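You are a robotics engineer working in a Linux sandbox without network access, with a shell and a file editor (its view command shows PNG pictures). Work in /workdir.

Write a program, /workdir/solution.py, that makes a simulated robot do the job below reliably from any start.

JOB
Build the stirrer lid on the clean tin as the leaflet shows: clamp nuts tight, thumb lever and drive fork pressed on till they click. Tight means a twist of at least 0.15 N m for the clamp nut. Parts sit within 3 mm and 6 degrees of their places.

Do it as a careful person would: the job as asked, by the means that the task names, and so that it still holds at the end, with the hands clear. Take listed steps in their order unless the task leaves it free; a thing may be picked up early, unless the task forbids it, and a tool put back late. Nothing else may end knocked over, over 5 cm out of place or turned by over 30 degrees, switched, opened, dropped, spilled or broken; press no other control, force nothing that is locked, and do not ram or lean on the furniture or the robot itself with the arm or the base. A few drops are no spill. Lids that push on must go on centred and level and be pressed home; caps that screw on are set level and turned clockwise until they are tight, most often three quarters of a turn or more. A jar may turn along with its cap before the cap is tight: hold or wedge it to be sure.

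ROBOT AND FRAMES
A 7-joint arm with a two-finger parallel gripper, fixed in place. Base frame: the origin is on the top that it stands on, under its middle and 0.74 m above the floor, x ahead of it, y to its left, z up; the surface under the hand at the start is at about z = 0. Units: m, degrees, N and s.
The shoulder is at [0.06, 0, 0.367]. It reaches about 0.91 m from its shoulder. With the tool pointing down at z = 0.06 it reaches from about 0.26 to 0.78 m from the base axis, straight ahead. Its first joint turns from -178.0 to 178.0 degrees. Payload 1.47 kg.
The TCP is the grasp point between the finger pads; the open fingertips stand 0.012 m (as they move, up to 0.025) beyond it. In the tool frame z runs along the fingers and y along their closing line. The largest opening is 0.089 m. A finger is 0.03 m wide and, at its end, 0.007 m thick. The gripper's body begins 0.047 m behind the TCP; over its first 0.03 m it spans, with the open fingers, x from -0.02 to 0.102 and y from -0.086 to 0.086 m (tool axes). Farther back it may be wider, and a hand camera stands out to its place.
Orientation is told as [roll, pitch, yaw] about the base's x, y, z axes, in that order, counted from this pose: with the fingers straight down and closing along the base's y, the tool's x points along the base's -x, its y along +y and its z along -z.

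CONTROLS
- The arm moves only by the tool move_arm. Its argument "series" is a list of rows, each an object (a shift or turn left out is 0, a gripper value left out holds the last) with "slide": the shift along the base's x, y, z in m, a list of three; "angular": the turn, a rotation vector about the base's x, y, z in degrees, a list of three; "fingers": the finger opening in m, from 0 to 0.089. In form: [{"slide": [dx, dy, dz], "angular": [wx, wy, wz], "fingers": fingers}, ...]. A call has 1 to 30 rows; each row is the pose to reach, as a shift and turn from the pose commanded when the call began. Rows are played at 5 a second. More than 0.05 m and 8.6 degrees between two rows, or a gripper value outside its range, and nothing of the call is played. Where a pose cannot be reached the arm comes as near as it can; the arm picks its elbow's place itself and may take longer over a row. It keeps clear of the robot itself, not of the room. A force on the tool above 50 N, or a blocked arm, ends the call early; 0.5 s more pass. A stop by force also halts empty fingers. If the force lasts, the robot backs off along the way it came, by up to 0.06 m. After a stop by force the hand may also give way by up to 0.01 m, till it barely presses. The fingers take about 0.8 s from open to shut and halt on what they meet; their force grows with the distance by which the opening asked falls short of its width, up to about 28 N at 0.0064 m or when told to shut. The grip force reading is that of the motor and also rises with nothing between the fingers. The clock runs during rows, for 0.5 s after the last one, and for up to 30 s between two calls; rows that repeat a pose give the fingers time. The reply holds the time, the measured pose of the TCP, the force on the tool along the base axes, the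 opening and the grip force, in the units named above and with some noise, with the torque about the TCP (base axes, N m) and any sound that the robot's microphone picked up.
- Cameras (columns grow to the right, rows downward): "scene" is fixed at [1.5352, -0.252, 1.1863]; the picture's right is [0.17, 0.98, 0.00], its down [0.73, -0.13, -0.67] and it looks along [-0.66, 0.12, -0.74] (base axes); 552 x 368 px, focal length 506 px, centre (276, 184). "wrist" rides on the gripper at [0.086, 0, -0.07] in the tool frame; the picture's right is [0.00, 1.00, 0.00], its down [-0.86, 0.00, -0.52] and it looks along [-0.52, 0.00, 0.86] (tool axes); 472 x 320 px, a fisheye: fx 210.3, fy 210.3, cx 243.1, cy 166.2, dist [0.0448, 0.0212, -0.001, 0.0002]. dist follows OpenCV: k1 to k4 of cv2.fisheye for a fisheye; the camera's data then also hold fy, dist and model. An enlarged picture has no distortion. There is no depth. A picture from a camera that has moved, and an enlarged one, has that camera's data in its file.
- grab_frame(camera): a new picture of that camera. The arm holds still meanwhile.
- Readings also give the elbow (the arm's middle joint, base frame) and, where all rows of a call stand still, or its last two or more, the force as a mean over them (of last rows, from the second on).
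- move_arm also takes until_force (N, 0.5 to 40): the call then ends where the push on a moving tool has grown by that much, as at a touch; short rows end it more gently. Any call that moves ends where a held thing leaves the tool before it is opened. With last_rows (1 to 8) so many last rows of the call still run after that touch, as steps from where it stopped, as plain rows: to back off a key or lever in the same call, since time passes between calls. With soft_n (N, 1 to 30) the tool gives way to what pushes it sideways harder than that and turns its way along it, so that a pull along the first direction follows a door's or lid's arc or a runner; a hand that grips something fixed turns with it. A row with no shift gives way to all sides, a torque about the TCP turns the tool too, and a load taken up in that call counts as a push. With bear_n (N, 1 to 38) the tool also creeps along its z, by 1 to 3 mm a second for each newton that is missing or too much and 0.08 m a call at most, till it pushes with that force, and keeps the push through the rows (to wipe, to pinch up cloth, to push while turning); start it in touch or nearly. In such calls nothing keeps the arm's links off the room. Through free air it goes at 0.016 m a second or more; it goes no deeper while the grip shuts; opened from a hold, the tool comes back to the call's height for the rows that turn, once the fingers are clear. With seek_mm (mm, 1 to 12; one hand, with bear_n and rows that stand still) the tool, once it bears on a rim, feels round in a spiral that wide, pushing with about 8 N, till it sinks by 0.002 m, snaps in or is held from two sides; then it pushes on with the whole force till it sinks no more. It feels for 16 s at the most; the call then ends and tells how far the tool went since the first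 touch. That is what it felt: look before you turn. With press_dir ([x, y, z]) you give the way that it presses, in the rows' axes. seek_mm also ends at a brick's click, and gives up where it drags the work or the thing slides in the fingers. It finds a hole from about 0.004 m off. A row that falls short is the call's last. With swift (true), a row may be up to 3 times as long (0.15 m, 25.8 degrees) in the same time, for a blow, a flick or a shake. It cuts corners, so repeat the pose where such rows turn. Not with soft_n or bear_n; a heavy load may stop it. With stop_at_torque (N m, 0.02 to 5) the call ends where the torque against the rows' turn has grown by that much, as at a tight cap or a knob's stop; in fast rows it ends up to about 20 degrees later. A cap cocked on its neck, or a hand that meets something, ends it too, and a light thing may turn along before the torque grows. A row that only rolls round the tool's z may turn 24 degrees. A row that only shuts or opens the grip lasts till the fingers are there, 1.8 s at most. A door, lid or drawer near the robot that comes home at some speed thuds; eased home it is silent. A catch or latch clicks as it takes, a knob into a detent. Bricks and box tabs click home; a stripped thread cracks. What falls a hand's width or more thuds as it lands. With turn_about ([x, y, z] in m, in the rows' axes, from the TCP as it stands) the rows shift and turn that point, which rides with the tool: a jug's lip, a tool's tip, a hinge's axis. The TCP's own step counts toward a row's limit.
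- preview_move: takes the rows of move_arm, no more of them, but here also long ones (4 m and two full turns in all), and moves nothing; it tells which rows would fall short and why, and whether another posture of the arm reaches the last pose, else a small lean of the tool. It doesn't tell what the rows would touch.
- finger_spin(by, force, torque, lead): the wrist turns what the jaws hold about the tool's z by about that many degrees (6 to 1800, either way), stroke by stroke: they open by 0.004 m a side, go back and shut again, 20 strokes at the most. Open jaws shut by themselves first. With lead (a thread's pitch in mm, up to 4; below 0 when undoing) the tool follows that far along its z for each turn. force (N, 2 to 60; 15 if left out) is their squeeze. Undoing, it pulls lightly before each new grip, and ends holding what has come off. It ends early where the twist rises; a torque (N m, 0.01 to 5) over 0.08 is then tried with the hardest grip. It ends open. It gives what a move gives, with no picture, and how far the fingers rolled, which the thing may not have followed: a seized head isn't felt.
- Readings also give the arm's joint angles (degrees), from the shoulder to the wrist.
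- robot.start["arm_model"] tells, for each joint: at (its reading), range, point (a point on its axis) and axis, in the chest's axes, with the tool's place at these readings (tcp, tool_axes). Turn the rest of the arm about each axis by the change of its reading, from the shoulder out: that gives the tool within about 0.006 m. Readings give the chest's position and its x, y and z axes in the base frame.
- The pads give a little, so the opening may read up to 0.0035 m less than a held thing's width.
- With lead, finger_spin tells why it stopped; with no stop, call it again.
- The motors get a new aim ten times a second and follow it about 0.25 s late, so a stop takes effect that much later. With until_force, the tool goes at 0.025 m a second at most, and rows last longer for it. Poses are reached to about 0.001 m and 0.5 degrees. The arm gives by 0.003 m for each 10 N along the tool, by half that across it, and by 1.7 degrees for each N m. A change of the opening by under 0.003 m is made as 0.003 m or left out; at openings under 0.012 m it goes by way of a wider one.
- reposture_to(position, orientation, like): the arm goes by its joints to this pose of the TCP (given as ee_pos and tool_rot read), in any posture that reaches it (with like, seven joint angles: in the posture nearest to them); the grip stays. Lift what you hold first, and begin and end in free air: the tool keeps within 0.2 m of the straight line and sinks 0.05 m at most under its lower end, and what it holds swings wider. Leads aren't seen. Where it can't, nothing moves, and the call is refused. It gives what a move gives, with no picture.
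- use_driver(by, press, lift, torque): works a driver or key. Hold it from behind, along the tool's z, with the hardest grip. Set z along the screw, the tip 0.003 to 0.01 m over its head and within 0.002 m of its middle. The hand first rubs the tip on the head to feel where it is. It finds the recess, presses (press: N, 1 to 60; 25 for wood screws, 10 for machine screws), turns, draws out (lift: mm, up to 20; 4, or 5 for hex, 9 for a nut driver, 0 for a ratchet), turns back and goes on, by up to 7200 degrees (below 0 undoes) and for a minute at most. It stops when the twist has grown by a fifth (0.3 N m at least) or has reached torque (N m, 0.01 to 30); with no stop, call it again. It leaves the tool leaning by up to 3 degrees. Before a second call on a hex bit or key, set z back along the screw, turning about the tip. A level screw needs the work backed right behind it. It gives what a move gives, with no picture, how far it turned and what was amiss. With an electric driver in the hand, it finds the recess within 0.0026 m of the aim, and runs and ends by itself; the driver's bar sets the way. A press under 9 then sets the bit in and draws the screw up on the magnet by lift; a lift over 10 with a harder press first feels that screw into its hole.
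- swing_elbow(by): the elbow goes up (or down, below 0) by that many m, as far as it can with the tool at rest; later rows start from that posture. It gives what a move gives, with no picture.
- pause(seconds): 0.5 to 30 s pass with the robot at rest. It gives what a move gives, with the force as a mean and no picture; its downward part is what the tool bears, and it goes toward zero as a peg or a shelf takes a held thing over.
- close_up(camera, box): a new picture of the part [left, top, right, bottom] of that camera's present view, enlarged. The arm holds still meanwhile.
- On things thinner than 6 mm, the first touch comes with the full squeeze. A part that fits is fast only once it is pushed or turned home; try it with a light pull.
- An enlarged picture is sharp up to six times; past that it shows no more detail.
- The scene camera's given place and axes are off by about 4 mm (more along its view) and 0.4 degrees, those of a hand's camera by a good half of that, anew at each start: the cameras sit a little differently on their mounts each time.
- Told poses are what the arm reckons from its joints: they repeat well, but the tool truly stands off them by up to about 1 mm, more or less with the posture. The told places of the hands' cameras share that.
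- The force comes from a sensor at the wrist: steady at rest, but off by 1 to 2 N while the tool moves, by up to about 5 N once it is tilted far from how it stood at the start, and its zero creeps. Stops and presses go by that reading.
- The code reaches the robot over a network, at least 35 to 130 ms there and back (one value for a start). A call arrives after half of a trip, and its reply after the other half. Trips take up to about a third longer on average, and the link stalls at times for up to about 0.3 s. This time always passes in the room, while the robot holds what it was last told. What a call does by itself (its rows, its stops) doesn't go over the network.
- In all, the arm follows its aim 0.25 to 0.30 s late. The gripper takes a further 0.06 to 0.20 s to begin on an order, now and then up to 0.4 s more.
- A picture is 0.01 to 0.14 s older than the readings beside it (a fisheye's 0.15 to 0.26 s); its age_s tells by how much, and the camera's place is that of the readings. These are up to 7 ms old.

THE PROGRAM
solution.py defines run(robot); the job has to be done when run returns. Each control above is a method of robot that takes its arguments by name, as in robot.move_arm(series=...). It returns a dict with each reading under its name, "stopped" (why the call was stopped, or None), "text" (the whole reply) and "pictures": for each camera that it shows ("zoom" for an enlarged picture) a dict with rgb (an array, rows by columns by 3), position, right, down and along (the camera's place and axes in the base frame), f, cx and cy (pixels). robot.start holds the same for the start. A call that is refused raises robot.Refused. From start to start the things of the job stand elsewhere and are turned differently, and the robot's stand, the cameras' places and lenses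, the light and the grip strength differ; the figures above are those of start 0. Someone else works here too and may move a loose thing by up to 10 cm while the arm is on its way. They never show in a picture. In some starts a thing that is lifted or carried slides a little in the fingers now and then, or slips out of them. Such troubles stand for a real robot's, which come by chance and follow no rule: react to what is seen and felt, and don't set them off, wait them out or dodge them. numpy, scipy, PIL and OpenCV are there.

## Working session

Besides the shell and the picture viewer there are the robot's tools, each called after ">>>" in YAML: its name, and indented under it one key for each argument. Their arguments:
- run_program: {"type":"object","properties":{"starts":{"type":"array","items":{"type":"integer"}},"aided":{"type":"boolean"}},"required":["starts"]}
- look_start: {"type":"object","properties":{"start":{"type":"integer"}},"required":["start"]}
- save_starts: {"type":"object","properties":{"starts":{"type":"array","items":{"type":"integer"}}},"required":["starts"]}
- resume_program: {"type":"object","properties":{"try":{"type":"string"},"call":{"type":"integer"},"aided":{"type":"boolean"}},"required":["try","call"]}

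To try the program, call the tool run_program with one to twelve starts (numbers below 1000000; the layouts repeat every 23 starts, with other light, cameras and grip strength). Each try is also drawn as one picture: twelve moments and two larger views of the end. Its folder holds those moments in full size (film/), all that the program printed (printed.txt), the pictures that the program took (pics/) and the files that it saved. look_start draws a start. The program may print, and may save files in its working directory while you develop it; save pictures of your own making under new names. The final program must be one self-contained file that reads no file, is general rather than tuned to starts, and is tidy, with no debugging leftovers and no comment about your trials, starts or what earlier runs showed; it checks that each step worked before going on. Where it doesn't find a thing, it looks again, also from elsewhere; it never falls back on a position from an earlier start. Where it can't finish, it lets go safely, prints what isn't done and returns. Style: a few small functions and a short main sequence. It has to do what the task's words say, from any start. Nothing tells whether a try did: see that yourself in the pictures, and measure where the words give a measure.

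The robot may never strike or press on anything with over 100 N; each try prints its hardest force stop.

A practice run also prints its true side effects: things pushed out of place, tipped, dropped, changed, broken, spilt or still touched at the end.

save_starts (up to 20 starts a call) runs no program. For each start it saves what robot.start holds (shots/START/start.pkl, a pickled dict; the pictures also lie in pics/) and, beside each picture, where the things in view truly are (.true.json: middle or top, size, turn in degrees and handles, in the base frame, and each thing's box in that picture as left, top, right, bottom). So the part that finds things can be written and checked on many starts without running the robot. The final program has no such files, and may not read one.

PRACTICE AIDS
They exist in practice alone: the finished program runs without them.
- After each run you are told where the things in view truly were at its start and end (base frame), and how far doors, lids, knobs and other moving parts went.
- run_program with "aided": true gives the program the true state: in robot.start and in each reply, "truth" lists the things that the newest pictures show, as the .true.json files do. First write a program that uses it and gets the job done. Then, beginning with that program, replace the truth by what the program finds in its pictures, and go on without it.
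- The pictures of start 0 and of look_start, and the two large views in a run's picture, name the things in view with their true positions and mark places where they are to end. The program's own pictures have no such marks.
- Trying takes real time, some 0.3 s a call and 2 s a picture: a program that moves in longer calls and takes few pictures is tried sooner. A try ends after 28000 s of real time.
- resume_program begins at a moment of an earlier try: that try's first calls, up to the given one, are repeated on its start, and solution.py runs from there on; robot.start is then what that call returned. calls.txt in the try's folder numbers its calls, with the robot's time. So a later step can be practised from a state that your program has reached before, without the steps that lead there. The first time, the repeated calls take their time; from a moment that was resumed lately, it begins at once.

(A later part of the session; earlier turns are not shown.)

```bash
cd /workdir && cat src/c_vision.py
```

```text
# ---------------------------------------------------------------- seeing

@dataclass
class Camera:
    """What is learnt about the hand camera: its true pose seen from the told one, and the tint of the table."""
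    mount: np.ndarray = field(default_factory=pose)
    white: np.ndarray = field(default_factory=lambda: np.zeros(2, np.float32))


class Picture:
    """A flat picture from the hand camera; its channels are brightness, red over green and green over blue, as logarithms."""

    def __init__(self, logs, told, camera, focal, centre, tool, opening):
        self.told, self.camera, self.focal, self.centre = told, camera, focal, centre
        self.tool, self.opening = tool, opening
        logs = cv2.GaussianBlur(logs, (0, 0), 0.8)
        self.image = np.dstack([logs.mean(2), -np.diff(logs, axis=2)])

    @property
    def pose(self):
        return self.told @ self.camera.mount

    @property
    def eye(self):
        return self.pose[:3, 3]

    def project(self, points):
        seen = carry(inv(self.pose), points)
        return seen[..., :2] / np.maximum(seen[..., 2:], 1) * self.focal + self.centre

    def sample(self, pixels):
        """The colours at a table of pixels, with the table as white; not a number outside."""
        colours = cv2.remap(self.image, pixels.astype(np.float32), None, cv2.INTER_LINEAR, borderValue=(np.nan,) * 3)
        return colours - np.r_[np.float32(0), self.camera.white]

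    def frames(self, points):
        pixels = self.project(points)
        return ((pixels > 3) & (pixels < np.subtract(self.image.shape[1::-1], 4))).all(1)

    def shows(self, points, others):
        """Which points lie in the picture, with neither the fingers nor other things in front."""
        shown, back, eye = self.frames(points), inv(self.tool), self.eye
        shown[shown] = ~finger_shape(round(self.opening) + 2).hides(carry(back, points[shown]), carry(back, eye))
        for other in others:
            near = shown & (norm(np.cross(unit(points - eye), other.middle - eye), axis=1) < other.kind.shape.radius)
            if near.any():
                shown[near] = ~other.hides(points[near], eye)
        return shown

    @lru_cache(1)
    def clues(self, kind, shrink):
        """At a smaller scale: eight maps of how clear an edge lies in each direction, and one of the kind's paint."""
        small = cv2.resize(self.image, None, fx=1 / shrink, fy=1 / shrink, interpolation=cv2.INTER_AREA)
        small[..., 1:] -= self.camera.white
        dy, dx = (np.nan_to_num(slope, copy=False) for slope in np.gradient(kind.contrast(small), axis=(0, 1)))
        xx, xy, yy = (cv2.GaussianBlur((a * b).sum(2), (0, 0), 0.8) for a, b in [(dx, dx), (dx, dy), (dy, dy)])
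        maps = np.repeat(np.float32(kind.paint(small))[None], 9, 0)
        for layer, angle in enumerate(np.arange(8, dtype=np.float32) * np.pi / 4):
            clear = np.maximum((xx - yy) * np.cos(angle) + 2 * xy * np.sin(angle), 0) / (xx + yy + 0.03 ** 2)
            maps[layer] = cv2.GaussianBlur(clear * clear, (0, 0), 0.8)
        maps[:, [0, -1]] = maps[..., [0, -1]] = -1  # the border stands for all that is outside
        return maps

    def find_edges(self, kind, points, tangents, reach):
        """For edge points: the way across each, how far that way an edge is seen, how clear it is, and a pixel's size."""
        across, pixels = unit(np.cross(points - self.eye, tangents)), self.project(points)
        normal, along = (self.project(points + 0.01 * way) - pixels for way in (across, tangents))
        size = 0.01 / (norm(normal, axis=1) + 1e-9)
        reach = max(2, reach / np.median(size))
        steps = np.arange(-2 * round(reach) - 3, 2 * round(reach) + 4) / 2
        lines = pixels[:, None] + steps[:, None] * unit(normal)[:, None]
        profile = kind.contrast(sum(self.sample(lines + k * unit(along)[:, None]) for k in (-1.5, 0, 1.5)) / 3)
        slope = np.nan_to_num(norm(profile[:, 2:] - profile[:, :-2], axis=2))
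        before, here, after, steps = slope[:, :-2], slope[:, 1:-1], slope[:, 2:], steps[2:-2]
        merit = np.sqrt(here) * np.exp(-(steps / reach) ** 2) * (here > after) * (here >= before)
        best = np.arange(len(points)), merit.argmax(1)
        shift = steps[best[1]] + 0.25 * (before - after)[best] / np.minimum((before - 2 * here + after)[best], -1e-9)
        clear = np.clip((here[best] - 0.02) / 0.06, 0, 1) * (merit[best] > 0)
        return across, np.where(clear > 0, shift, 0) * size, clear, size


def seen_edges(thing, picture, others):
    """The thing's edge points and directions, in its own frame, that the picture should show."""
    if not picture.frames(thing.points).any():
        return np.zeros((2, 0, 3))
    points, tangents = thing.kind.shape.edges(carry(inv(thing.pose), picture.eye))
    shown = picture.shows(carry(thing.pose, points), [other for other in others if other is not thing])
    return points[shown], tangents[shown]


def painted(thing, pictures, others, tolerance=22):
    """How much of the thing's outline is filled with its colour."""
    core, marks = carry(thing.pose, thing.kind.shape.core), [[0.5]]
    for picture in pictures:
        points = core[picture.shows(core, [other for other in others if other is not thing])]
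        if len(points):
            marks.append(thing.kind.paint(picture.sample(picture.project(points)[None]), tolerance)[0])
    return np.concatenate(marks).mean()


ON_TABLE = (20, 20, 0.5, 0.2, 0.2, 20)


def fit(thing, pictures, others, reach, spread=ON_TABLE, frame=None, mount_spread=(0,) * 6):
    """Moves the thing till its edges lie on those in the pictures, and scores the match from 0 to 1.

    The spreads tell how far the thing (along and about the frame's axes) and the camera may be from where they are thought."""
    stiffness, camera = 0.1 / (np.r_[spread, mount_spread] + 1e-4) ** 2, pictures[0].camera
    frame = pose(thing.middle) if frame is None else frame
    start, axes, mount, change = inv(frame) @ thing.pose, frame[:3, :3], camera.mount, np.zeros(12)
    for turn, reach in enumerate(np.geomspace(reach, 0.6, 8)):
        if turn in (0, 4):
            views = [(picture, *seen_edges(thing, picture, others)) for picture in pictures]
            views = [view for view in views if len(view[1]) > 10]
        H, g, marks = np.diag(stiffness), -stiffness * change, []
        for picture, points, tangents in views:
            points, R = carry(thing.pose, points), picture.pose[:3, :3]
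            across, shift, clear, size = picture.find_edges(thing.kind, points, tangents @ thing.pose[:3, :3].T, reach)
            J = np.hstack([across @ axes, np.radians(np.cross(points - carry(frame, change[:3]), across)) @ axes,
                           -across @ R, -np.radians(np.cross(points - picture.eye, across)) @ R])
            weight = clear / (1 + (shift / np.maximum(0.5 * reach, size)) ** 2) ** 2 / np.maximum(size / 0.4, 1) ** 2
            weight *= min(1, 30 / len(points))
            H, g = H + J.T @ (J * weight[:, None]), g + J.T @ (weight * shift)
            marks.append(clear * np.exp(-0.5 * (shift / np.maximum(0.35, 0.8 * size)) ** 2))
        change += np.linalg.solve(H, g)
        thing.pose = frame @ pose(change[:3], change[3:6]) @ start
        camera.mount = mount @ pose(change[6:9], change[9:])
    thing.score = sum(map(np.sum, marks)) / (sum(map(len, marks)) + 0.1 * len(thing.kind.shape.points))
    thing.score *= painted(thing, pictures, others, 70) > 0.2  # in a deep shadow the hue is unsure
    return thing.score


def best_fit(thing, poses, pictures, others, spread, frame=None):
    """A copy of the thing, fitted from whichever of the poses leads to the best match."""
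    trials, others = [Thing(thing.kind, T) for T in poses], [other for other in others if other is not thing]
    return max(trials, key=lambda trial: fit(trial, pictures, others, 3, spread, frame))


@lru_cache(None)
def sketch(shape, direction):
    """Some of the edges that are seen from a direction, which is given in whole numbers."""
    points, tangents = shape.edges(shape.middle + unit(np.array(direction) + 0.01) * max(300, 4 * shape.radius))
    some = np.random.default_rng(0).permutation(len(points))[:64]
    return points[some], tangents[some]


def sweep(kind, turns, spots, picture, shrink):
    """For such a thing at some neighbouring spots in each of the turns: the match, and the share that is in the picture."""
    maps, spot, core = picture.clues(kind, shrink), spots.mean(0), kind.shape.core[:16]
    height, width = maps.shape[1:]
    lens = np.c_[np.eye(3, 2) * picture.focal, np.r_[picture.centre + 0.5, shrink]] / shrink @ inv(picture.pose)[:3]
    shifts, results = np.float32(lens[:, :3] @ (spots - spot).T)[:, None], []
    turns = pose(spot) @ turns
    for T, toward in zip(lens @ turns, unit((inv(turns) @ np.r_[picture.eye, 1])[:, :3] - kind.shape.middle)):
        points, tangents = sketch(kind.shape, tuple(np.round(4 * toward)))
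        seen, ahead = carry(T, np.vstack([points, core])), tangents @ T[:, :3].T
        along = ahead * seen[:len(points), 2:] - seen[:len(points)] * ahead[:, 2:]
        layers = np.full((len(seen), 1), 8, np.int32)
        layers[:len(points), 0] = np.round(np.arctan2(along[:, 1], along[:, 0]) / np.pi * 8 + 4) % 8
        x, y, z = shifts + np.float32(seen).T[..., None]
        u, v = (np.clip(a / np.maximum(z, 1), 0, size - 1).astype(np.int32) for a, size in [(x, width), (y, height)])
        edges, paint = np.split(maps.take((layers * height + v) * width + u), [len(points)])
        results.append([np.maximum(edges, 0).mean(0) * np.abs(paint).mean(0) ** 2, (edges >= 0).mean(0)])
    return np.transpose(results, (1, 2, 0))


def promising(kind, points, picture, shrink, window):
    """Which points have the kind's paint near them and, if it is grey, crossing edges."""
    def near(layer, size):
        return cv2.blur(np.maximum(picture.clues(kind, shrink)[layer], 0), (size, size))

    framed, good = picture.frames(points), near(8, 5) > 0.3
    if kind.hue is None:
        crossing = [np.minimum(near(layer, 2 * window), near(layer + 4, 2 * window)) > 0.018 for layer in range(4)]
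        good = np.any(crossing, 0) & (near(8, window) > 0.7)
    u, v = (picture.project(points[framed]) / shrink - 0.5).astype(int).T
    framed[framed] = good[v, u]
    return framed


def guesses(kind, rest, pictures, others, area, count, floor):
    """The likeliest poses of such a thing at rest in an area of the table given by two corners, and how far off they may be.

    With a relief as the floor, it may also lie on top of that."""
    low, high = np.array(area, float) * (1, 1, 0)
    girth = norm(carry(rest, kind.shape.points)[:, :2], axis=1).max()
    step = np.clip(girth / 13, 2, 8)
    spots = np.stack(np.meshgrid(*map(np.arange, low[:2], high[:2], (step, step)), 0), -1).reshape(-1, 3)
    if floor:
        spots = np.vstack([spots, (spots + Z * floor.under(spots, 3)[:, None])[floor.under(spots, 3) > 3]])
    lift = Z * min(carry(rest, kind.shape.middle)[2], 25)
    yaws = np.arange(0, 360 / (kind.fold if abs(rest[2, 2]) > 0.99 else 1), min(10, 100 * step / girth))
    turns = np.array([turned(Z, yaw) @ rest for yaw in yaws])
    scales = [picture.focal / norm((low + high) / 2 - picture.eye) for picture in pictures]
    shrinks = [max(1, round(step * scale / 2.6)) for scale in scales]
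    likely = np.array([promising(kind, spots + lift, picture, shrink, round(girth * scale / shrink))
                       for picture, scale, shrink in zip(pictures, scales, shrinks)])
    spots, likely = spots[likely.any(0)], likely[:, likely.any(0)]
    framed, shown = np.array([(p.frames(spots + lift), p.shows(spots + lift, others)) for p in pictures]).transpose(1, 0, 2)
    keep = (likely & shown).sum(0) > 0.6 * shown.sum(0)
    spots, open_to = spots[keep], (shown | ~framed)[:, keep]
    sums, cells = np.zeros((2, len(spots), len(turns))), np.floor(spots[:, :2] / max(120, 2 * girth)) @ (1000, 1)
    for (picture, shrink, here), cell in itertools.product(zip(pictures, shrinks, open_to), np.unique(cells)):
        group = here & (cells == cell)
        if any(picture.frames(spots[group] + girth * way / 2).any() for way in (X, -X, Y, -Y)):
            sums[:, group] += sweep(kind, turns, spots[group], picture, shrink)
    scores, best = sums[0] / (sums[1] + 0.4), []
    while len(best) < count and scores.max(initial=0) > 0.02:
        spot, turn = np.unravel_index(scores.argmax(), scores.shape)
        best.append(pose(spots[spot]) @ turns[turn])
        scores[np.ix_(norm(spots - spots[spot], axis=1) < 4 * step, np.cos(np.radians(yaws - yaws[turn])) > 0.8)] = 0
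        scores[norm(spots - spots[spot], axis=1) < girth] *= 0.8
    return best, step


def overlap(thing, other):
    """Whether two things would lie in each other."""
    return any(np.mean(a.kind.shape.distance(carry(inv(a.pose) @ b.pose, b.kind.shape.core)) < 0) > 0.1
               for a, b in [(thing, other), (other, thing)])


def surroundings(thing, margin, pictures, others):
    """The colours seen on the level on which the thing lies, a margin away from it."""
    points = thing.points
    ring = np.unique(np.argmax(points[:, :2] @ outline(np.ones(3), 1, 0.1)[0][:, :2].T, 0))
    ring = points[ring] + margin * unit((points[ring] - thing.middle) * (1, 1, 0))
    ring[:, 2] = points[:, 2].min()
    return np.vstack([p.sample(p.project(ring)[None])[0, p.shows(ring, [thing, *others])] for p in pictures])


def on_table(thing, pictures, others):
    """How far what lies round the thing has the table's grey, and not the colour of the floor."""
    return np.r_[KINDS["jig"].paint(surroundings(thing, 10, pictures, others)), 0.5].mean()


def search(kind, pictures, others, area, count, fallen=False):
    """Up to so many things of a kind in the area, the best matches first. Fallen ones may lie anyhow, and on other things."""
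    trials, found = [], []
    floor = Relief([other for other in others if other.kind.name != "leaflet"]) if fallen else None
    for rest in kind.rests if fallen else [kind.rests[kind.usual]]:
        poses, step = guesses(kind, rest, pictures, others, area, 2 + 3 * count, floor)
        for T in poses:
            trials.append(trial := Thing(kind, T))
            fit(trial, pictures, others, 1.3 * step)
            trial.score *= painted(trial, pictures, others) * on_table(trial, pictures, others)
    for thing in sorted(trials, key=lambda trial: -trial.score):
        if len(found) < count and not any(overlap(thing, other) for other in [*found, *others]):
            found.append(thing)
    return found
```

```bash
cd /workdir && cat src/d_arm.py src/e_plan.py
```

```text
# ---------------------------------------------------------------- the arm

DOWN = turned(Y, 180)  # the tool when tool_rot reads zero


class Kinematics:
    def __init__(self, start):
        model, chest = start["arm_model"], np.array(start["chest position"]) * 1000
        self.zero = np.radians(model["at"])
        self.low, self.high = np.radians(model["range"]).T
        self.points, self.axes = np.array(model["point"]) * 1000 + chest, unit(np.array(model["axis"]))
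        self.tool = pose(np.array(model["tcp"]) * 1000 + chest)
        self.tool[:3, :3] = np.transpose(model["tool_axes"])
        self.shoulder = self.points[0]

    def forward(self, joints):
        """For rows of joint angles (radians): the tool's poses, and the joints' places and axes."""
        R, shift, points, axes = np.eye(3), np.zeros((len(joints), 3)), [], []
        for point, axis, angle in zip(self.points, self.axes, (joints - self.zero).T[..., None, None]):
            points.append(R @ point + shift)
            axes.append(R @ axis + 0 * shift)
            K = np.cross(np.eye(3), axis)
            R = R @ (np.eye(3) + np.sin(angle) * K + (1 - np.cos(angle)) * (K @ K))
            shift = points[-1] - R @ point
        T = np.tile(np.eye(4), (len(joints), 1, 1))
        T[:, :3, :3], T[:, :3, 3] = R, shift
        return T @ self.tool, np.stack(points, 1), np.stack(axes, 1)

    def solve(self, poses, joints, rounds):
        """Damped least squares from the given joints; tells also which poses were reached with room to spare."""
        ease = np.array([1, 1, 0.25, 1, 1, 1, 3])
        for _ in range(rounds):
            T, points, axes = self.forward(joints)
            error = np.hstack([poses[:, :3, 3] - T[:, :3, 3], 5 * turn_of(poses @ inv(T))])
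            J = ease * np.concatenate([np.cross(axes, T[:, None, :3, 3] - points), 286 * axes], 2).transpose(0, 2, 1)
            Jt = J.transpose(0, 2, 1)
            step = ease * (Jt @ np.linalg.solve(J @ Jt + 300 * np.eye(6), error[..., None]))[..., 0]
            joints = joints + step / np.maximum(1, np.abs(step[:, :6]).max(1, keepdims=True) / 0.4)
            joints[:, 3] = np.maximum(joints[:, 3], np.radians(ELBOW_LIMIT))
        joints[:, 6] = (joints[:, 6] + np.pi) % (2 * np.pi) - np.pi
        spare = np.radians([10, 5, 10, 3, 10, 8, 8])
        inside = (joints > self.low + spare) & (joints < self.high - spare)
        return joints, (norm(error, axis=1) < 1) & inside.all(1) & (joints[:, 5] < np.radians(140))

    def postures(self, poses):
        """An elbow-up posture for each pose, and whether it reaches."""
        poses = np.reshape(poses, (-1, 4, 4))
        joints, found = np.zeros((len(poses), 7)), np.zeros(len(poses), bool)
        for wrist in (70, -50):
            todo = np.flatnonzero(~found)
            if len(todo):
                seed = np.tile(np.radians([0, 20, 0, 100, 0, wrist, 0.0]), (len(todo), 1))
                away = poses[todo, :3, 3] - 200 * poses[todo, :3, 2] - self.shoulder
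                seed[:, 0] = np.arctan2(away[:, 1], away[:, 0])
                slip = inv(self.forward(seed)[0]) @ poses[todo]
                seed[:, 6] = np.arctan2(slip[:, 1, 0] - slip[:, 0, 1], slip[:, 0, 0] + slip[:, 1, 1])
                joints[todo], found[todo] = self.solve(poses[todo], seed, 25)
                found[todo] &= np.abs(joints[todo, 4]) < np.radians(110)
        return joints, found

    def postures_over(self, joints):
        """Postures in which the tool stands higher than in this one, as it is turned or more upright."""
        tool = self.forward(joints[None])[0][0]
        place, lean = tool[:3, 3], np.cross(tool[:3, 2], -Z)
        tilt, inward = np.degrees(np.arctan2(norm(lean), -tool[2, 2])), unit((self.shoulder - place) * (1, 1, 0))
        poses = [pose(place + pull * inward + lift * Z, turn * unit(lean)) @ pose(-place) @ tool
                 for turn in np.linspace(0, tilt, 1 + round(tilt / 28)) for lift in (50, 130, 210, 300, 420) for pull in (0, 90, -90, 180)]
        joints, found = self.postures(poses)
        return joints[found & (np.abs(joints[:, 5]) > STRAIGHT)]


def span(a, b):
    """How far two postures lie apart."""
    return np.abs(np.subtract(a, b) * (2, 2, 2, 2, 2, 2, 1)).max()


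ELBOW_LIMIT = 27  # the elbow is kept bent by this much, short of the stretched arm
STRAIGHT = 0.25  # a wrist that is bent by less (in radians) whirls round on a straight way
CAMERA = pose((86, 0, -70), (0, -31.16, 0)) @ turned(Z, 90)  # the nominal hand camera in the tool frame


def between(a, b, share):
    """The pose that lies this share of the straight way from a to b."""
    T = pose(turn=share * turn_of(b @ inv(a))) @ a
    T[:3, 3] = a[:3, 3] + share * (b[:3, 3] - a[:3, 3])
    return T


class Arm:
    """The robot's controls in mm and poses, with the last readings."""

    def __init__(self, robot):
        self.robot, self.model = robot, Kinematics(robot.start)
        self.lens = robot.start["pictures"]["wrist"]
        self.camera, self.clicks = Camera(), 0
        self.note(robot.start)
        self.aim = self.pose  # the pose that is commanded

    def note(self, reply):
        self.reply, self.opening = reply, reply["width"] * 1000
        self.pose = pose(np.array(reply["ee_pos"]) * 1000)
        self.pose[:3, :3] = Rotation.from_euler("xyz", reply["tool_rot"], degrees=True).as_matrix() @ DOWN[:3, :3]
        self.joints = np.radians(reply["joint angles"])
        self.force = np.array(reply.get("mean force", reply["ft_force"]))
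        self.clicks += any(sound in str(reply.get("heard")) for sound in ("snap", "click"))
        return reply

    def line(self, goal, step=30.0, **options):
        """A straight move in rows of so many mm; tells why it stopped early, or None."""
        length = norm(goal[:3, 3] - self.aim[:3, 3])
        count = int(np.ceil(max(length / step, norm(turn_of(goal @ inv(self.aim))) / 7, 1)))
        way = [between(self.aim, goal, k / count) for k in range(1, count + 1)] + [goal] * 2
        for part in np.array_split(way, 1 + len(way) // 31):
            rows = [{"slide": list((T[:3, 3] - self.aim[:3, 3]) / 1000), "angular": list(turn_of(T @ inv(self.aim)))} for T in part]
            stopped = self.note(self.robot.move_arm(series=rows, **options))["stopped"]
            self.aim = self.pose if stopped else part[-1]
            if stopped:
                return stopped
        if length > 2 and norm(self.force) < 3 and norm((self.pose - goal)[:3, 3]) > 0.7:
            self.aim = self.pose
        return None

    def swing(self, joints):
        """A move by the joints; tells why it stopped early, or None."""
        goal = self.model.forward(joints[None])[0][0]
        angles = Rotation.from_matrix((goal @ DOWN)[:3, :3]).as_euler("xyz", degrees=True)
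        try:
            reply = self.robot.reposture_to(position=list(goal[:3, 3] / 1000), orientation=list(angles), like=list(np.degrees(joints)))
        except self.robot.Refused:
            return None
        stopped = self.note(reply)["stopped"]
        self.aim = self.pose if stopped else goal
        return stopped

    def roll(self, angle, drop=0.0, step=22.0, **options):
        """Turns the upright tool clockwise while it sinks by so many mm; tells why it stopped early, or None."""
        count, place = int(np.ceil(abs(angle) / step)), self.aim[:3, 3]
        rows = [{"slide": [0, 0, -share * drop / 1000], "angular": [0, 0, -share * angle]}
                for share in [*np.arange(1, count + 1) / count, 1, 1]]
        stopped = self.note(self.robot.move_arm(series=rows, **options))["stopped"]
        self.aim = self.pose if stopped else pose(place - drop * Z, -angle * Z) @ pose(-place) @ self.aim
        return stopped

    def feel(self):
        """Lets the held thing feel round for the hole below it; tells what blocked the arm, or None."""
        stopped = self.note(self.robot.move_arm(series=[{}, {}], bear_n=6, seek_mm=4, press_dir=[0, 0, -1]))["stopped"]
        self.aim = self.pose
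        return stopped if stopped and "blocked" in stopped else None

    def grip(self, opening):
        self.note(self.robot.move_arm(series=[{"fingers": min(opening, 89) / 1000}]))

    def wait(self, seconds=0.5):
        self.note(self.robot.pause(seconds=seconds))

    def fisheye(self, x, y):
        """The pixel of the hand camera for the direction (x, y, 1)."""
        radius = max(np.hypot(x, y), 1e-9)
        angle = np.arctan(radius)
        scale = angle * np.polyval([*self.lens["dist"][::-1], 1], angle ** 2) / radius
        return self.lens["cx"] + self.lens["f"] * scale * x, self.lens["cy"] + self.lens["fy"] * scale * y

    def photo(self, low, high, focal):
        """One flat picture of the directions from low to high, put together from close-ups."""
        low, high = np.array(low, float), np.array(high, float)
        size = np.maximum(np.round((high - low) * focal).astype(int), 16)
        counts = np.ceil(size / 520).astype(int)
        span = (high - low) / counts
        rows, columns = self.lens["rgb"].shape[:2]
        image = np.full((size[1], size[0], 3), np.nan, np.float32)
        for tile in itertools.product(*map(range, counts)):
            (x, y), half = low + (np.array(tile) + 0.5) * span, 0.53 * span.max()
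            (left, v0), (right, v1) = self.fisheye(x - half, y), self.fisheye(x + half, y)
            left, right = np.clip([left, right], (0, 20), (columns - 20, columns))
            row = np.clip((v0 + v1) / 2, 8, rows - 8)
            zoom = self.robot.close_up(camera="wrist", box=[left, row - 8, right, row + 8])["pictures"]["zoom"]
            shift = (low + 0.5 / focal) * zoom["f"] + (zoom["cx"] - 0.5, zoom["cy"] - 0.5)
            piece = cv2.warpAffine(np.log(zoom["rgb"] + np.float32(12)), np.c_[zoom["f"] / focal * np.eye(2), shift], size,
                                   flags=cv2.INTER_LINEAR | cv2.WARP_INVERSE_MAP, borderValue=(np.nan,) * 3)
            shared = (piece - image)[np.isfinite(piece + image).all(2)]
            if len(shared):
                piece -= np.median(shared, 0)  # each close-up has its own exposure
            image = np.where(np.isnan(image), piece, image)
        told = pose(np.array(zoom["position"]) * 1000)
        told[:3, :3] = Rotation.from_matrix(np.transpose([zoom["right"], zoom["down"], zoom["along"]])).as_matrix()
        return Picture(image, told, self.camera, focal, -low * focal - 0.5, self.pose, self.opening)


# ---------------------------------------------------------------- planning

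@lru_cache(64)
def height_patch(shape, flat_pose):
    """The first cell of a patch of mm cells that covers a shape, and the shape's height over each."""
    T = np.reshape(flat_pose, (4, 4))
    points = carry(T, shape.points)
    low, high = np.floor(points.min(0)).astype(int) - 2, np.ceil(points.max(0)).astype(int) + 2
    tops = np.stack(np.meshgrid(*map(np.arange, low[:2] + 0.5, high[:2]), high[2], indexing="ij"), -1)
    starts, ends = (carry(inv(T), tops.reshape(-1, 3) - Z * drop) for drop in (0, high[2] - low[2]))
    return low[:2], np.maximum(high[2] - shape.free_way(starts, ends), 0).reshape(tops.shape[:2])


class Relief:
    """The heights of things over the table in mm cells. The hand comes and goes from above, so it only has to stay over these."""
    CORNER, SIZE = np.array([-300, -1000]), np.array([1600, 2000])

    def __init__(self, things):
        self.heights, self.grown = np.zeros(self.SIZE, np.float32), {}
        for thing in things:
            first, patch = height_patch(thing.kind.shape, tuple(thing.pose.flat))
            (x, y), (nx, ny) = first - self.CORNER, patch.shape
            self.heights[x:x + nx, y:y + ny] = np.maximum(self.heights[x:x + nx, y:y + ny], patch)

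    def under(self, points, margin):
        """The greatest height within the margin of each point."""
        if margin not in self.grown:
            form = cv2.MORPH_ELLIPSE if margin < 10 else cv2.MORPH_RECT
            self.grown[margin] = cv2.dilate(self.heights, cv2.getStructuringElement(form, (2 * margin + 1,) * 2))
        x, y = np.moveaxis(np.clip(points[..., :2] - self.CORNER, 0, self.SIZE - 1).astype(int), -1, 0)
        return self.grown[margin][x, y]

    def room(self, points, margin):
        """How far the lowest of the points is over all that lies within the margin of it."""
        return (points[..., 2] - self.under(points, margin)).min(-1)


GAP = 4  # the room left between a thing and each open pad
FINGER_SKIN = np.vstack([finger_shape(2 * GAP).skin(9), Shape(*finger_shape(2 * GAP).blocks[:8], step=2.5).points])
FINGER_SKIN = FINGER_SKIN[(np.arange(len(FINGER_SKIN)) % 3 == 0) | (FINGER_SKIN[:, 2] > 0)]
FINGER_SWAY = np.sign(FINGER_SKIN[:, 1:2]) * np.where(np.abs(FINGER_SKIN[:, 1:2]) > 41, 0.75, 1)  # the outer links move less
PALM_SKIN = PALM.skin(11)
BOWL = unit(np.array([way for way in itertools.product(range(-2, 3), range(-2, 3), range(-2, 1)) if np.abs(way).max() == 2]))
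PALM_PROFILE = cv2.convexHull(np.float32(PALM_SKIN[:, ::2].copy()))[:, 0]


def finger_points(tools, widths):
    """Points on the fingers at each tool pose, open round things of these widths."""
    widths = np.reshape(widths, (-1, 1, 1))
    spread = FINGER_SWAY * widths / 2 * tools[:, None, :3, 1]
    return carry(tools, FINGER_SKIN) + spread + (fingertip(widths) - fingertip(2 * GAP)) * tools[:, None, :3, 2]


def hand_room(relief, tools, widths, margin=14):
    """How far the hand stays over all that is near it."""
    return np.minimum(relief.room(finger_points(tools, widths), margin), relief.room(carry(tools, PALM_SKIN), margin))


def arm_room(model, relief, joints, radius=55):
    """How far forearm and wrist, taken as a chain of balls, stay over things in these postures."""
    _, points, axes = model.forward(joints)
    centres = [points[:, 5] - back * axes[:, 4] for back in range(0, 360, 45)] + [points[:, 5] + side * axes[:, 5] for side in (-35, 35)]
    return relief.room(np.stack([points[:, 3], *centres])[:, :, None] + radius * BOWL, 14).min(0)


def rough_cost(model, tools, widths):
    """What speaks against tool poses before any things are thought of: the table, the tilt, the reach and the wrist's twist."""
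    x, z, out = tools[:, :3, 0], tools[:, :3, 2], tools[:, :3, 3] - model.shoulder
    tips = tools[:, 2, 3] + fingertip(widths) * z[:, 2] - 16 * np.abs(x[:, 2])
    palm = tools[:, 2, 3] + (tools[:, 2, :3:2] @ PALM_PROFILE.T).min(1)
    tilt = np.degrees(np.arccos(np.clip(-z[:, 2], -1, 1)))
    twist = np.sum(unit(x * (1, 1, 0)) * unit(out * (1, 1, 0)), 1)
    wrist = norm(out - 265 * z, axis=1)
    cost = (tilt / 45) ** 2 + 0.2 * (1 - twist) + 0.5 * np.maximum(3.5 - tips, 0) + (np.maximum(wrist - 620, 0) / 60) ** 2
    return np.where((tips > 1.8) & (palm > 6) & (tilt < 92) & (np.abs(tools[:, 2, 1]) < 0.05) & (wrist < 730), cost, np.inf)


def close_cost(model, relief, tools, widths, known):
    """What more speaks against tool poses: nearness to things, and whether the arm gets there and up again."""
    fingers = finger_points(tools, widths)
    cost = np.where(relief.room(fingers, 1) > 1.2, 1.5 * (relief.room(fingers, 2) < 1.5) + 0.5 * (relief.room(fingers, 3) < 1.7), np.inf)
    free = np.flatnonzero(np.isfinite(cost))
    cost[free[relief.room(carry(tools[free], PALM_SKIN), 7) < 6]] = np.inf
    free = np.flatnonzero(np.isfinite(cost))
    keys = [np.round(T[:3] * (20, 20, 20, 0.1)).astype(int).tobytes() for T in tools[free]]  # like poses are solved once
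    fresh = {key: index for key, index in zip(keys, free) if key not in known}
    if fresh:
        low, width = tools[list(fresh.values())], widths[list(fresh.values())]
        high = low.copy()
        high[:, 2, 3] += np.maximum(60, 45 - hand_room(relief, low, width))
        joints, reached = model.postures(np.vstack([low, high]))
        strain = (joints[:, 6] / 3) ** 6 + (np.minimum(joints[:, 5] + 0.7, 0) / 0.45) ** 2
        strain[~reached | (arm_room(model, relief, joints) < 0)] = np.inf
        bend = joints[:, 5].reshape(2, -1)
        known.update(zip(fresh, strain.reshape(2, -1).sum(0) + 5 * ((bend.min(0) < STRAIGHT) & (bend.max(0) > -STRAIGHT))))
    cost[free] += [known[key] for key in keys]
    return cost


def grasps_for(pinches):
    """Tool poses in a thing's frame for these pinches, with their widths and with costs for a scant hold."""
    poses, widths, costs = [], [], []
    offsets = np.array([(x, 0, depth) for x in range(-12, 13, 3) for depth in (-1, 0, 1, 2, 3, 4, 5, 6.5, 8, 10, 12, 15, 18)])
    for (axis, width, face, cost), sign, angle in itertools.product(pinches, (1, -1), np.arange(0, 360, 6.5)):
        y = sign * axis
        z = carry(turned(y, (angle + 182) % 364 - 182), unit(np.cross(np.cross(y, -Z if abs(y[2]) < 0.9 else X), y)))
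        R = np.c_[np.cross(y, z), y, z]
        on_pad = ((face - face.mean(0)) @ R)[None] + offsets[:, None] * (1, 1, -1)
        held = np.clip(np.minimum(np.minimum(16 - np.abs(on_pad[..., 0]), -on_pad[..., 2]), 38 + on_pad[..., 2]) / 1.5, 0, 1).mean(1)
        good = held > 0.36
        T = np.tile(np.eye(4), (good.sum(), 1, 1))
        T[:, :3, :3], T[:, :3, 3] = R, face.mean(0) - (offsets[good] * (1, 1, -1) + Z * fingertip(width)) @ R.T
        poses.append(T)
        widths.append(np.full(len(T), width))
        costs.append((cost + 4 * (1 - held) ** 2 + (offsets[:, 0] / 16) ** 2 + offsets[:, 2] / 100)[good])
    return tuple(map(np.concatenate, (poses, widths, costs)))


@lru_cache(None)
def grasps_of(kind):
    return grasps_for(kind.pinches)


Move = namedtuple("Move", "cost grasp width end")


def best_move(model, reliefs, grasps, start, ends, end_costs):
    """The best grasp with which a thing can be taken at its pose and left at one of the ends."""
    poses, widths, costs = grasps
    first = costs + rough_cost(model, start @ poses, widths)
    poses, widths, first = (a[np.isfinite(first)] for a in (poses, widths, first))
    second = np.array([np.float32(cost + rough_cost(model, end @ poses, widths)) for end, cost in zip(ends, end_costs)])
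    second = second.reshape(len(ends), len(poses)).T
    first_known, second_known, postures = np.zeros(first.shape, bool), np.zeros(second.shape, bool), ({}, {})
    for _ in range(150 if second.size else 0):
        total = first + second.min(1)
        top = np.argsort(total)[:min(400, np.isfinite(total).sum())]
        if not len(top):
            break
        if not first_known[top[0]]:
            fresh = top[~first_known[top]]
            first[fresh] += close_cost(model, reliefs[0], start @ poses[fresh], widths[fresh], postures[0])
            first_known[fresh] = True
            continue
        if second_known[top[0], end := second[top[0]].argmin()]:
            return Move(total[top[0]], poses[top[0]], widths[top[0]], ends[end])
        top = top[first_known[top]]
        total = np.where(second_known[top], np.inf, first[top, None] + second[top])
        g, e = np.unravel_index(np.argsort(total, None)[:min(500, np.isfinite(total).sum())], total.shape)
        second[top[g], e] += close_cost(model, reliefs[1], ends[e] @ poses[top[g]], widths[top[g]], postures[1])
        second_known[top[g], e] = True
    return None


def free_spots(model, table, relief, thing):
    """A few roomy spots within easy reach and inside the table's known outline, with a cost for each."""
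    size = min(thing.kind.shape.radius, 60)
    spots = np.array([(x, y, 0) for x in range(0, 800, 20) for y in range(-700, 700, 20)
                      if cv2.pointPolygonTest(table, (x, y), True) > size / 2], float).reshape(-1, 3)
    room = cv2.distanceTransform(np.uint8(relief.heights == 0), cv2.DIST_L2, 3)[tuple((spots[:, :2] - relief.CORNER).astype(int).T)]
    reach = norm((spots - model.shoulder)[:, :2], axis=1)
    costs = (np.maximum(60 + size - room, 0) / 30) ** 2 + ((reach - 480) / 160) ** 2 + norm(spots - thing.middle, axis=1) / 600
    costs += relief.under(spots, 65) > 60
    costs[(room < size + 12) | (reach > 680)] = np.inf
    best = []
    while len(best) < 8 and np.isfinite(costs).any():
        best.append((spots[costs.argmin()], costs.min()))
        costs[norm(spots - best[-1][0], axis=1) < 60] = np.inf
    return best


def stations(spots, relief, shape, rests):
    """The poses in which a thing can be left on the spots, and their costs; earlier rests cost less."""
    choices = list(itertools.product(spots, range(0, 360, 20), enumerate(rests)))
    poses = np.reshape([pose(spot, Z * yaw) @ rest for (spot, _), yaw, (_, rest) in choices], (-1, 4, 4))
    clear = relief.under(carry(poses, shape.points), 8).max(1) == 0
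    return poses[clear], np.array([cost + 4 * rank for (_, cost), _, (rank, _) in choices])[clear]


def next_move(model, table, things, thing, goals, grasps, fitting, tries):
    """The move that brings the thing to one of the goals with one of the fitting grasps or, failing that, nearer to that.

    Nearer is an earlier rest on the table, or the same rest in a place and turn from which one can go on. A thing that
    has fallen over is let go a little above the table, so that the fingers fit under it, and maybe on the tip."""
    kind, reliefs = thing.kind, (Relief(things), Relief([other for other in things if other is not thing]))
    spots = free_spots(model, table, reliefs[1], thing)
    own = np.argmin([norm(rest[2, :3] - thing.pose[2, :3]) for rest in kind.rests])
    targets = [(tuple(a[fitting] for a in grasps), goals, np.zeros(len(goals)))]
    rests, drops = (kind.leans + kind.rests[:own], (3, 12, 22)) if own > kind.usual else (kind.rests[:own], [0])
    for (rank, rest), drop in itertools.product(enumerate(rests), drops):
        ends, costs = stations(spots, reliefs[1], kind.shape, [rest])
        targets.append((grasps, raised(ends, drop), costs + 1 + 3 * rank + drop / 4))
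    moves = []
    for choice, ends, costs in targets:
        moves += filter(None, [best_move(model, reliefs, choice, thing.pose, ends, costs)])
        if moves and moves[-1].cost < 3:
            return moves[-1]
    ends, prices = stations(spots, reliefs[1], kind.shape, [kind.rests[own]])
    costs = prices + np.random.default_rng(tries).uniform(0, 3, len(ends)) + (25 if own > kind.usual else 11)
    costs += 8 * (norm(ends[:, :3, 3] - thing.pose[:3, 3], axis=1) < 30)
    for (choice, aims, further), price in itertools.product(targets, np.unique(prices)[:3]):
        here = np.flatnonzero(prices == price)
        if len(aims) and (back := best_move(model, reliefs[1:] * 2, choice, aims[further.argmin()], ends[here], prices[here])):
            index = np.abs(ends - back.end).sum((1, 2)).argmin()
            costs[index] = min(costs[index], 2 + back.cost + further.min() + 3 * tries)
    moves += filter(None, [best_move(model, reliefs, grasps, thing.pose, ends, costs)])
    return min(moves, key=lambda move: move.cost, default=None)


def drag_move(model, table, things, thing):
    """A pinch from any side with which the thing can be pulled along the table toward a free spot."""
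    reliefs, back, pinches = (Relief(things), Relief([other for other in things if other is not thing])), inv(thing.pose), []
    ways, spots = carry(np.array([turned(Z, angle) for angle in range(0, 360, 10)]), X[None])[:, 0], free_spots(model, table, reliefs[1], thing)
    for way in ways[:18]:
        along = (thing.points - thing.middle) @ way
        if np.ptp(along) < 80:
            pinches += flats(back[:3, :3] @ way, np.ptp(along), carry(back, thing.middle + way * (along.min() + along.max()) / 2), (3, 3, 3))
    shifts = [50 * way for way in ways if all(reliefs[1].under(thing.points + gone * way, 1).max() < 3 for gone in (10, 30, 50))]
    if not (pinches and spots and shifts):
        return None
    costs = [min(norm(thing.middle + shift - spot) / 10 for spot, _ in spots) for shift in shifts]
    return best_move(model, reliefs, grasps_for(pinches), thing.pose, np.array([pose(shift) @ thing.pose for shift in shifts]), costs)
```

```bash
cd /workdir && cat src/f_bench.py
```

```text
# ---------------------------------------------------------------- moving and looking

class Setback(Exception):
    """Something did not go as it should."""


class DeadEnd(Exception):
    """It is no use to try again."""


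SURE = 0.3  # the least score of a thing that is seen close by


class Bench:
    """The things as last seen, and the ways to move and look among them."""

    def __init__(self, robot):
        self.arm = Arm(robot)
        self.model = self.arm.model
        self.things = [Thing(Kind("stand", STAND), pose(), loose=False)]
        self.table = None  # an outline that surely lies on the table
        self.held, self.hold, self.width = None, None, 0  # what is in the hand, its pose there, and its width
        self.grasp, self.shunned = pose(), []  # the last grasp, and those that came before a setback
        self.last_seen = {}  # for each kind, where one went missing

    def all(self, name):
        return [thing for thing in self.things if thing.kind.name == name]

    def without(self, thing):
        return [other for other in self.things if other is not thing]

    def forget(self, thing):
        """Takes the thing off the list, so that it will be looked for."""
        self.things, self.held = self.without(thing), None
        self.last_seen[thing.kind] = thing.middle

    def lose(self, thing, why):
        self.forget(thing)
        raise Setback(f"the {thing.kind.name} {why}")

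    def check(self, stopped=None):
        """Keeps track of the held thing, and raises a setback if it is gone or the arm was stopped."""
        if self.held:
            if stopped:
                self.arm.wait(1)
            self.held.pose = self.arm.pose @ self.hold
            if self.arm.opening < self.width - 5:
                self.lose(self.held, "slipped out of the hand")
        if stopped:
            raise Setback(f"the arm stopped: {stopped}")

    def move(self, goal, step=30.0, touch=None):
        """A straight move; with a touch in newtons, it tells whether that ended it."""
        stopped = self.arm.line(goal, step, **({"until_force": touch} if touch else {}))
        touched = bool(stopped) and "as much as was asked" in stopped
        self.check(None if touched else stopped)
        return touched

    def room(self, relief, tools):
        """How far the hand and its load stay over all that is near them."""
        room = hand_room(relief, tools, np.full(len(tools), max(self.arm.opening - 2 * GAP, 0)))
        if self.held:
            room = np.minimum(room, relief.room(carry(tools @ self.hold, self.held.kind.shape.points), 14))
        return room

    def ways(self, relief, end):
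        """Lists of postures that lead over all things to the end posture, the shortest first."""
        ups, downs = ([tuple(q) for q in (joints, *self.model.postures_over(joints))] for joints in (self.arm.joints, end))

        @lru_cache(None)
        def clear(a, b):
            passed = np.linspace(a, b, 2 + int(span(a, b) / 0.07))[1:]
            return self.room(relief, self.model.forward(passed)[0]).min() > 18 and arm_room(self.model, relief, passed, 48).min() > 0

        routes = [list(itertools.pairwise(dict.fromkeys([ups[0], up, down, downs[0]]))) for up in ups for down in downs]
        for legs in sorted(routes, key=lambda legs: sum(0.3 + span(a, b) for a, b in legs)):
            if all(clear(a, b) for a, b in legs[::2] + legs[1::2]):
                yield [q for a, b in legs for q in np.linspace(a, b, 2 + int(span(a, b) / 2))[1:]]

    def swing(self, joints):
        """A move by the joints; tells whether the arm took up that posture."""
        self.check(self.arm.swing(joints))
        return np.abs(self.arm.joints - joints).max() < 0.15

    def travel(self, goal, opening=None):
        """Goes straight up, across by the joints and straight down to the goal."""
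        relief = Relief(self.without(self.held))
        if (lift := 30 - self.room(relief, self.arm.pose[None])[0]) > 2:
            self.move(raised(self.arm.aim, lift))
        if opening is not None and abs(opening - self.arm.opening) > 1:
            self.arm.grip(opening)
        over = raised(goal, max(30 - self.room(relief, goal[None])[0], 0))
        for skipped in range(6):
            ends, reached = self.model.postures(over)
            way = next(itertools.islice(self.ways(relief, ends[0]), skipped, None), None) if reached[0] else None
            if way:
                all(map(self.swing, way))
            if norm((self.arm.pose - over)[:3] * (300, 300, 300, 1)) < 20:
                return self.move(goal)
            if not way and skipped < 3:
                self.move(raised(self.arm.aim, 25))
                over = raised(over, 25)
        raise Setback("the arm finds no way")

    def picture(self, points, margin, pixels=1030):
        """A picture from where the hand is of these points and so many mm round them."""
        seen = carry(inv(self.arm.pose @ CAMERA), points)
        rays, pad = seen[:, :2] / np.maximum(seen[:, 2:], 20), margin / max(seen[:, 2].min(), 60)
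        low, high = np.clip(rays.min(0) - pad, -0.9, 0.7), np.clip(rays.max(0) + pad, -0.7, 0.85)
        return self.arm.photo(low, high, min(1250, pixels / (high - low).max()))

    def viewpoints(self, target, distance):
        """Tool poses from which the camera has a free view of the target, the nearest first."""
        relief = Relief(self.without(self.held))
        tools = np.array([pose(target, Z * yaw) @ turned(Y, tilt) @ DOWN @ pose(-carry(CAMERA, distance * np.array([0, -0.1, 1])))
                          for yaw in range(0, 360, 20) for tilt in (-15, 0, 20, 45)])
        joints, good = self.model.postures(tools)
        good &= (self.room(relief, tools) > 25) & (arm_room(self.model, relief, joints) > 0)
        good &= (np.abs(joints[:, 5]) > STRAIGHT) & (np.abs(joints[:, 6]) < 2.7)
        sights = np.stack([target + share * ((tools @ CAMERA)[:, :3, 3] - target) for share in np.linspace(0.25, 1, 30)], 1)
        costs = norm(joints - self.arm.joints, axis=1) + 5 * (relief.room(sights, 7) < 0) + 3 * (1 + tools[:, 2, 2])
        return tools[good][np.argsort(costs[good])]

    def two_pictures(self, points, target, distance, pixels=1030):
        """Pictures of the points from two sides."""
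        views, pictures = self.viewpoints(target, distance), []
        while len(views) and len(pictures) < 2:
            self.travel(views[0])
            pictures.append(self.picture(points, 5, pixels))
            views = views[norm((views @ CAMERA)[:, :3, 3] - pictures[-1].eye, axis=1) > 0.7 * distance]
        if not pictures:
            raise Setback("the hand cannot get a view")
        return pictures

    def lookout(self, reach, height, azimuth):
        return pose(self.model.shoulder * X, Z * azimuth) @ pose((reach, 0, height), Y * -18) @ turned(Z, 180) @ DOWN

    def overview(self, reach, height, azimuths):
        """Pictures of the whole table, from those of the lookouts to which the arm finds a way."""
        pictures = []
        for azimuth in azimuths if self.arm.pose[1, 3] > 0 else azimuths[::-1]:
            with suppress(Setback):
                self.travel(self.lookout(reach, height, azimuth))
                pictures.append(self.arm.photo((-0.62, -0.92), (0.62, 0.42), 770))
        return pictures

    def find_jig(self):
        """Looks for the jig from one row of lookouts after another; tells it and the pictures that show it."""
        camera = self.arm.camera
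        for pictures in filter(None, itertools.starmap(self.overview, LOOKOUTS)):
            camera.white = np.nanmedian(pictures[len(pictures) // 2].image[300:, :, 1:], (0, 1))
            for jig in search(KINDS["jig"], pictures, self.things, TABLE_AREA, 1):
                camera.white += np.nanmedian(surroundings(jig, 25, pictures, self.things)[:, 1:], 0)
                if fit(jig, pictures, [], 4, mount_spread=MOUNT_SPREAD) > 0.2:
                    return jig, pictures
        raise DeadEnd("the tin is nowhere to be seen")

    def survey(self):
        """Finds all things, and how the camera sits on the hand."""
        self.move(raised(self.arm.pose, max(450 - self.arm.pose[2, 3], 0)))
        x, y, _ = self.arm.pose[:3, 3] - self.model.shoulder
        self.arm.swing(self.model.postures(self.lookout(460, 530, np.degrees(np.arctan2(y, x))))[0][0])
        jig, pictures = self.find_jig()
        self.things.append(jig)
        for kind in list(KINDS.values())[1:]:
            self.things += search(kind, pictures, self.things, TABLE_AREA, kind.count)
        self.calibrate(jig, pictures)
        for thing in self.things[2:]:
            fit(thing, pictures, self.things, 3)
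        self.table = cv2.convexHull(np.float32([thing.middle[:2] for thing in self.things[1:]]))

    def calibrate(self, jig, pictures):
        """Looks at the jig from all round, which tells both its place and the camera's."""
        views, pictures = self.viewpoints(carry(jig.pose, np.array([15, 0, 110])), 230), list(pictures)
        joints, camera, first = self.model.postures(views)[0], self.arm.camera, jig.pose
        for twist, lean in zip(np.linspace(-2.6, 2.6, 6), itertools.cycle((-0.2, 0.3))):
            self.travel(views[np.argmin(np.abs(joints[:, 6] - twist) + np.abs(views[:, 2, 0] - lean))])
            pictures.append(self.picture(jig.points, 6))

        def trial(shift):
            camera.mount, jig.pose = pose(shift), first
            for reach in (6, 3, 1.5):
                fit(jig, pictures, self.things, reach, (20, 20, 1, 0.2, 0.2, 20), mount_spread=MOUNT_SPREAD)
            return jig.score, camera.mount, jig.pose

        camera.mount = pose()
        for size in (4, 2):
            shifts = camera.mount[:3, 3] + size * np.array(list(itertools.product((-1, 0, 1), (-1, 0, 1), [0])))
            _, camera.mount, jig.pose = max(map(trial, shifts), key=lambda result: result[0])

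    def look_round(self, kind, spot, reach):
        """Looks from two sides for a thing of this kind within reach of a spot, and adds it if it is there."""
        corners = spot + (reach + kind.shape.radius) * np.array([X + Y, X - Y, Y - X, -X - Y])
        pictures = self.two_pictures(np.vstack([corners, spot + Z * kind.shape.radius]), spot, 150 + 1.1 * (reach + kind.shape.radius))
        found = search(kind, pictures, self.things, (spot - reach * (X + Y), spot + reach * (X + Y)), 1, fallen=True)
        self.things += [thing for thing in found if thing.score > SURE]
        return any(thing.score > SURE for thing in found)

    def find(self, kind):
        """Finds a thing that is missing: near its last place, or else anywhere on the table."""
        with suppress(Setback):
            if kind in self.last_seen and self.look_round(kind, self.last_seen[kind] * (1, 1, 0), 115):
                return
        for pictures in filter(None, itertools.starmap(self.overview, LOOKOUTS * 2)):
            for guess in search(kind, pictures, self.things, TABLE_AREA, 3, fallen=True):
                with suppress(Setback):
                    if self.look_round(kind, np.r_[guess.middle[:2], guess.points[:, 2].min()], 25):
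                        return
        raise DeadEnd(f"a {kind.name} is nowhere to be seen")


LOOKOUTS = [(460, 530, (56, 28, 0, -28, -56)), (600, 450, (45, 22, 0, -22, -45)), (330, 450, (70, 35, 0, -35, -70))]
TABLE_AREA = (100, -750, 0), (980, 650, 0)
MOUNT_SPREAD = 2.5, 2.5, 2.5, 0.3, 0.3, 0.3
```

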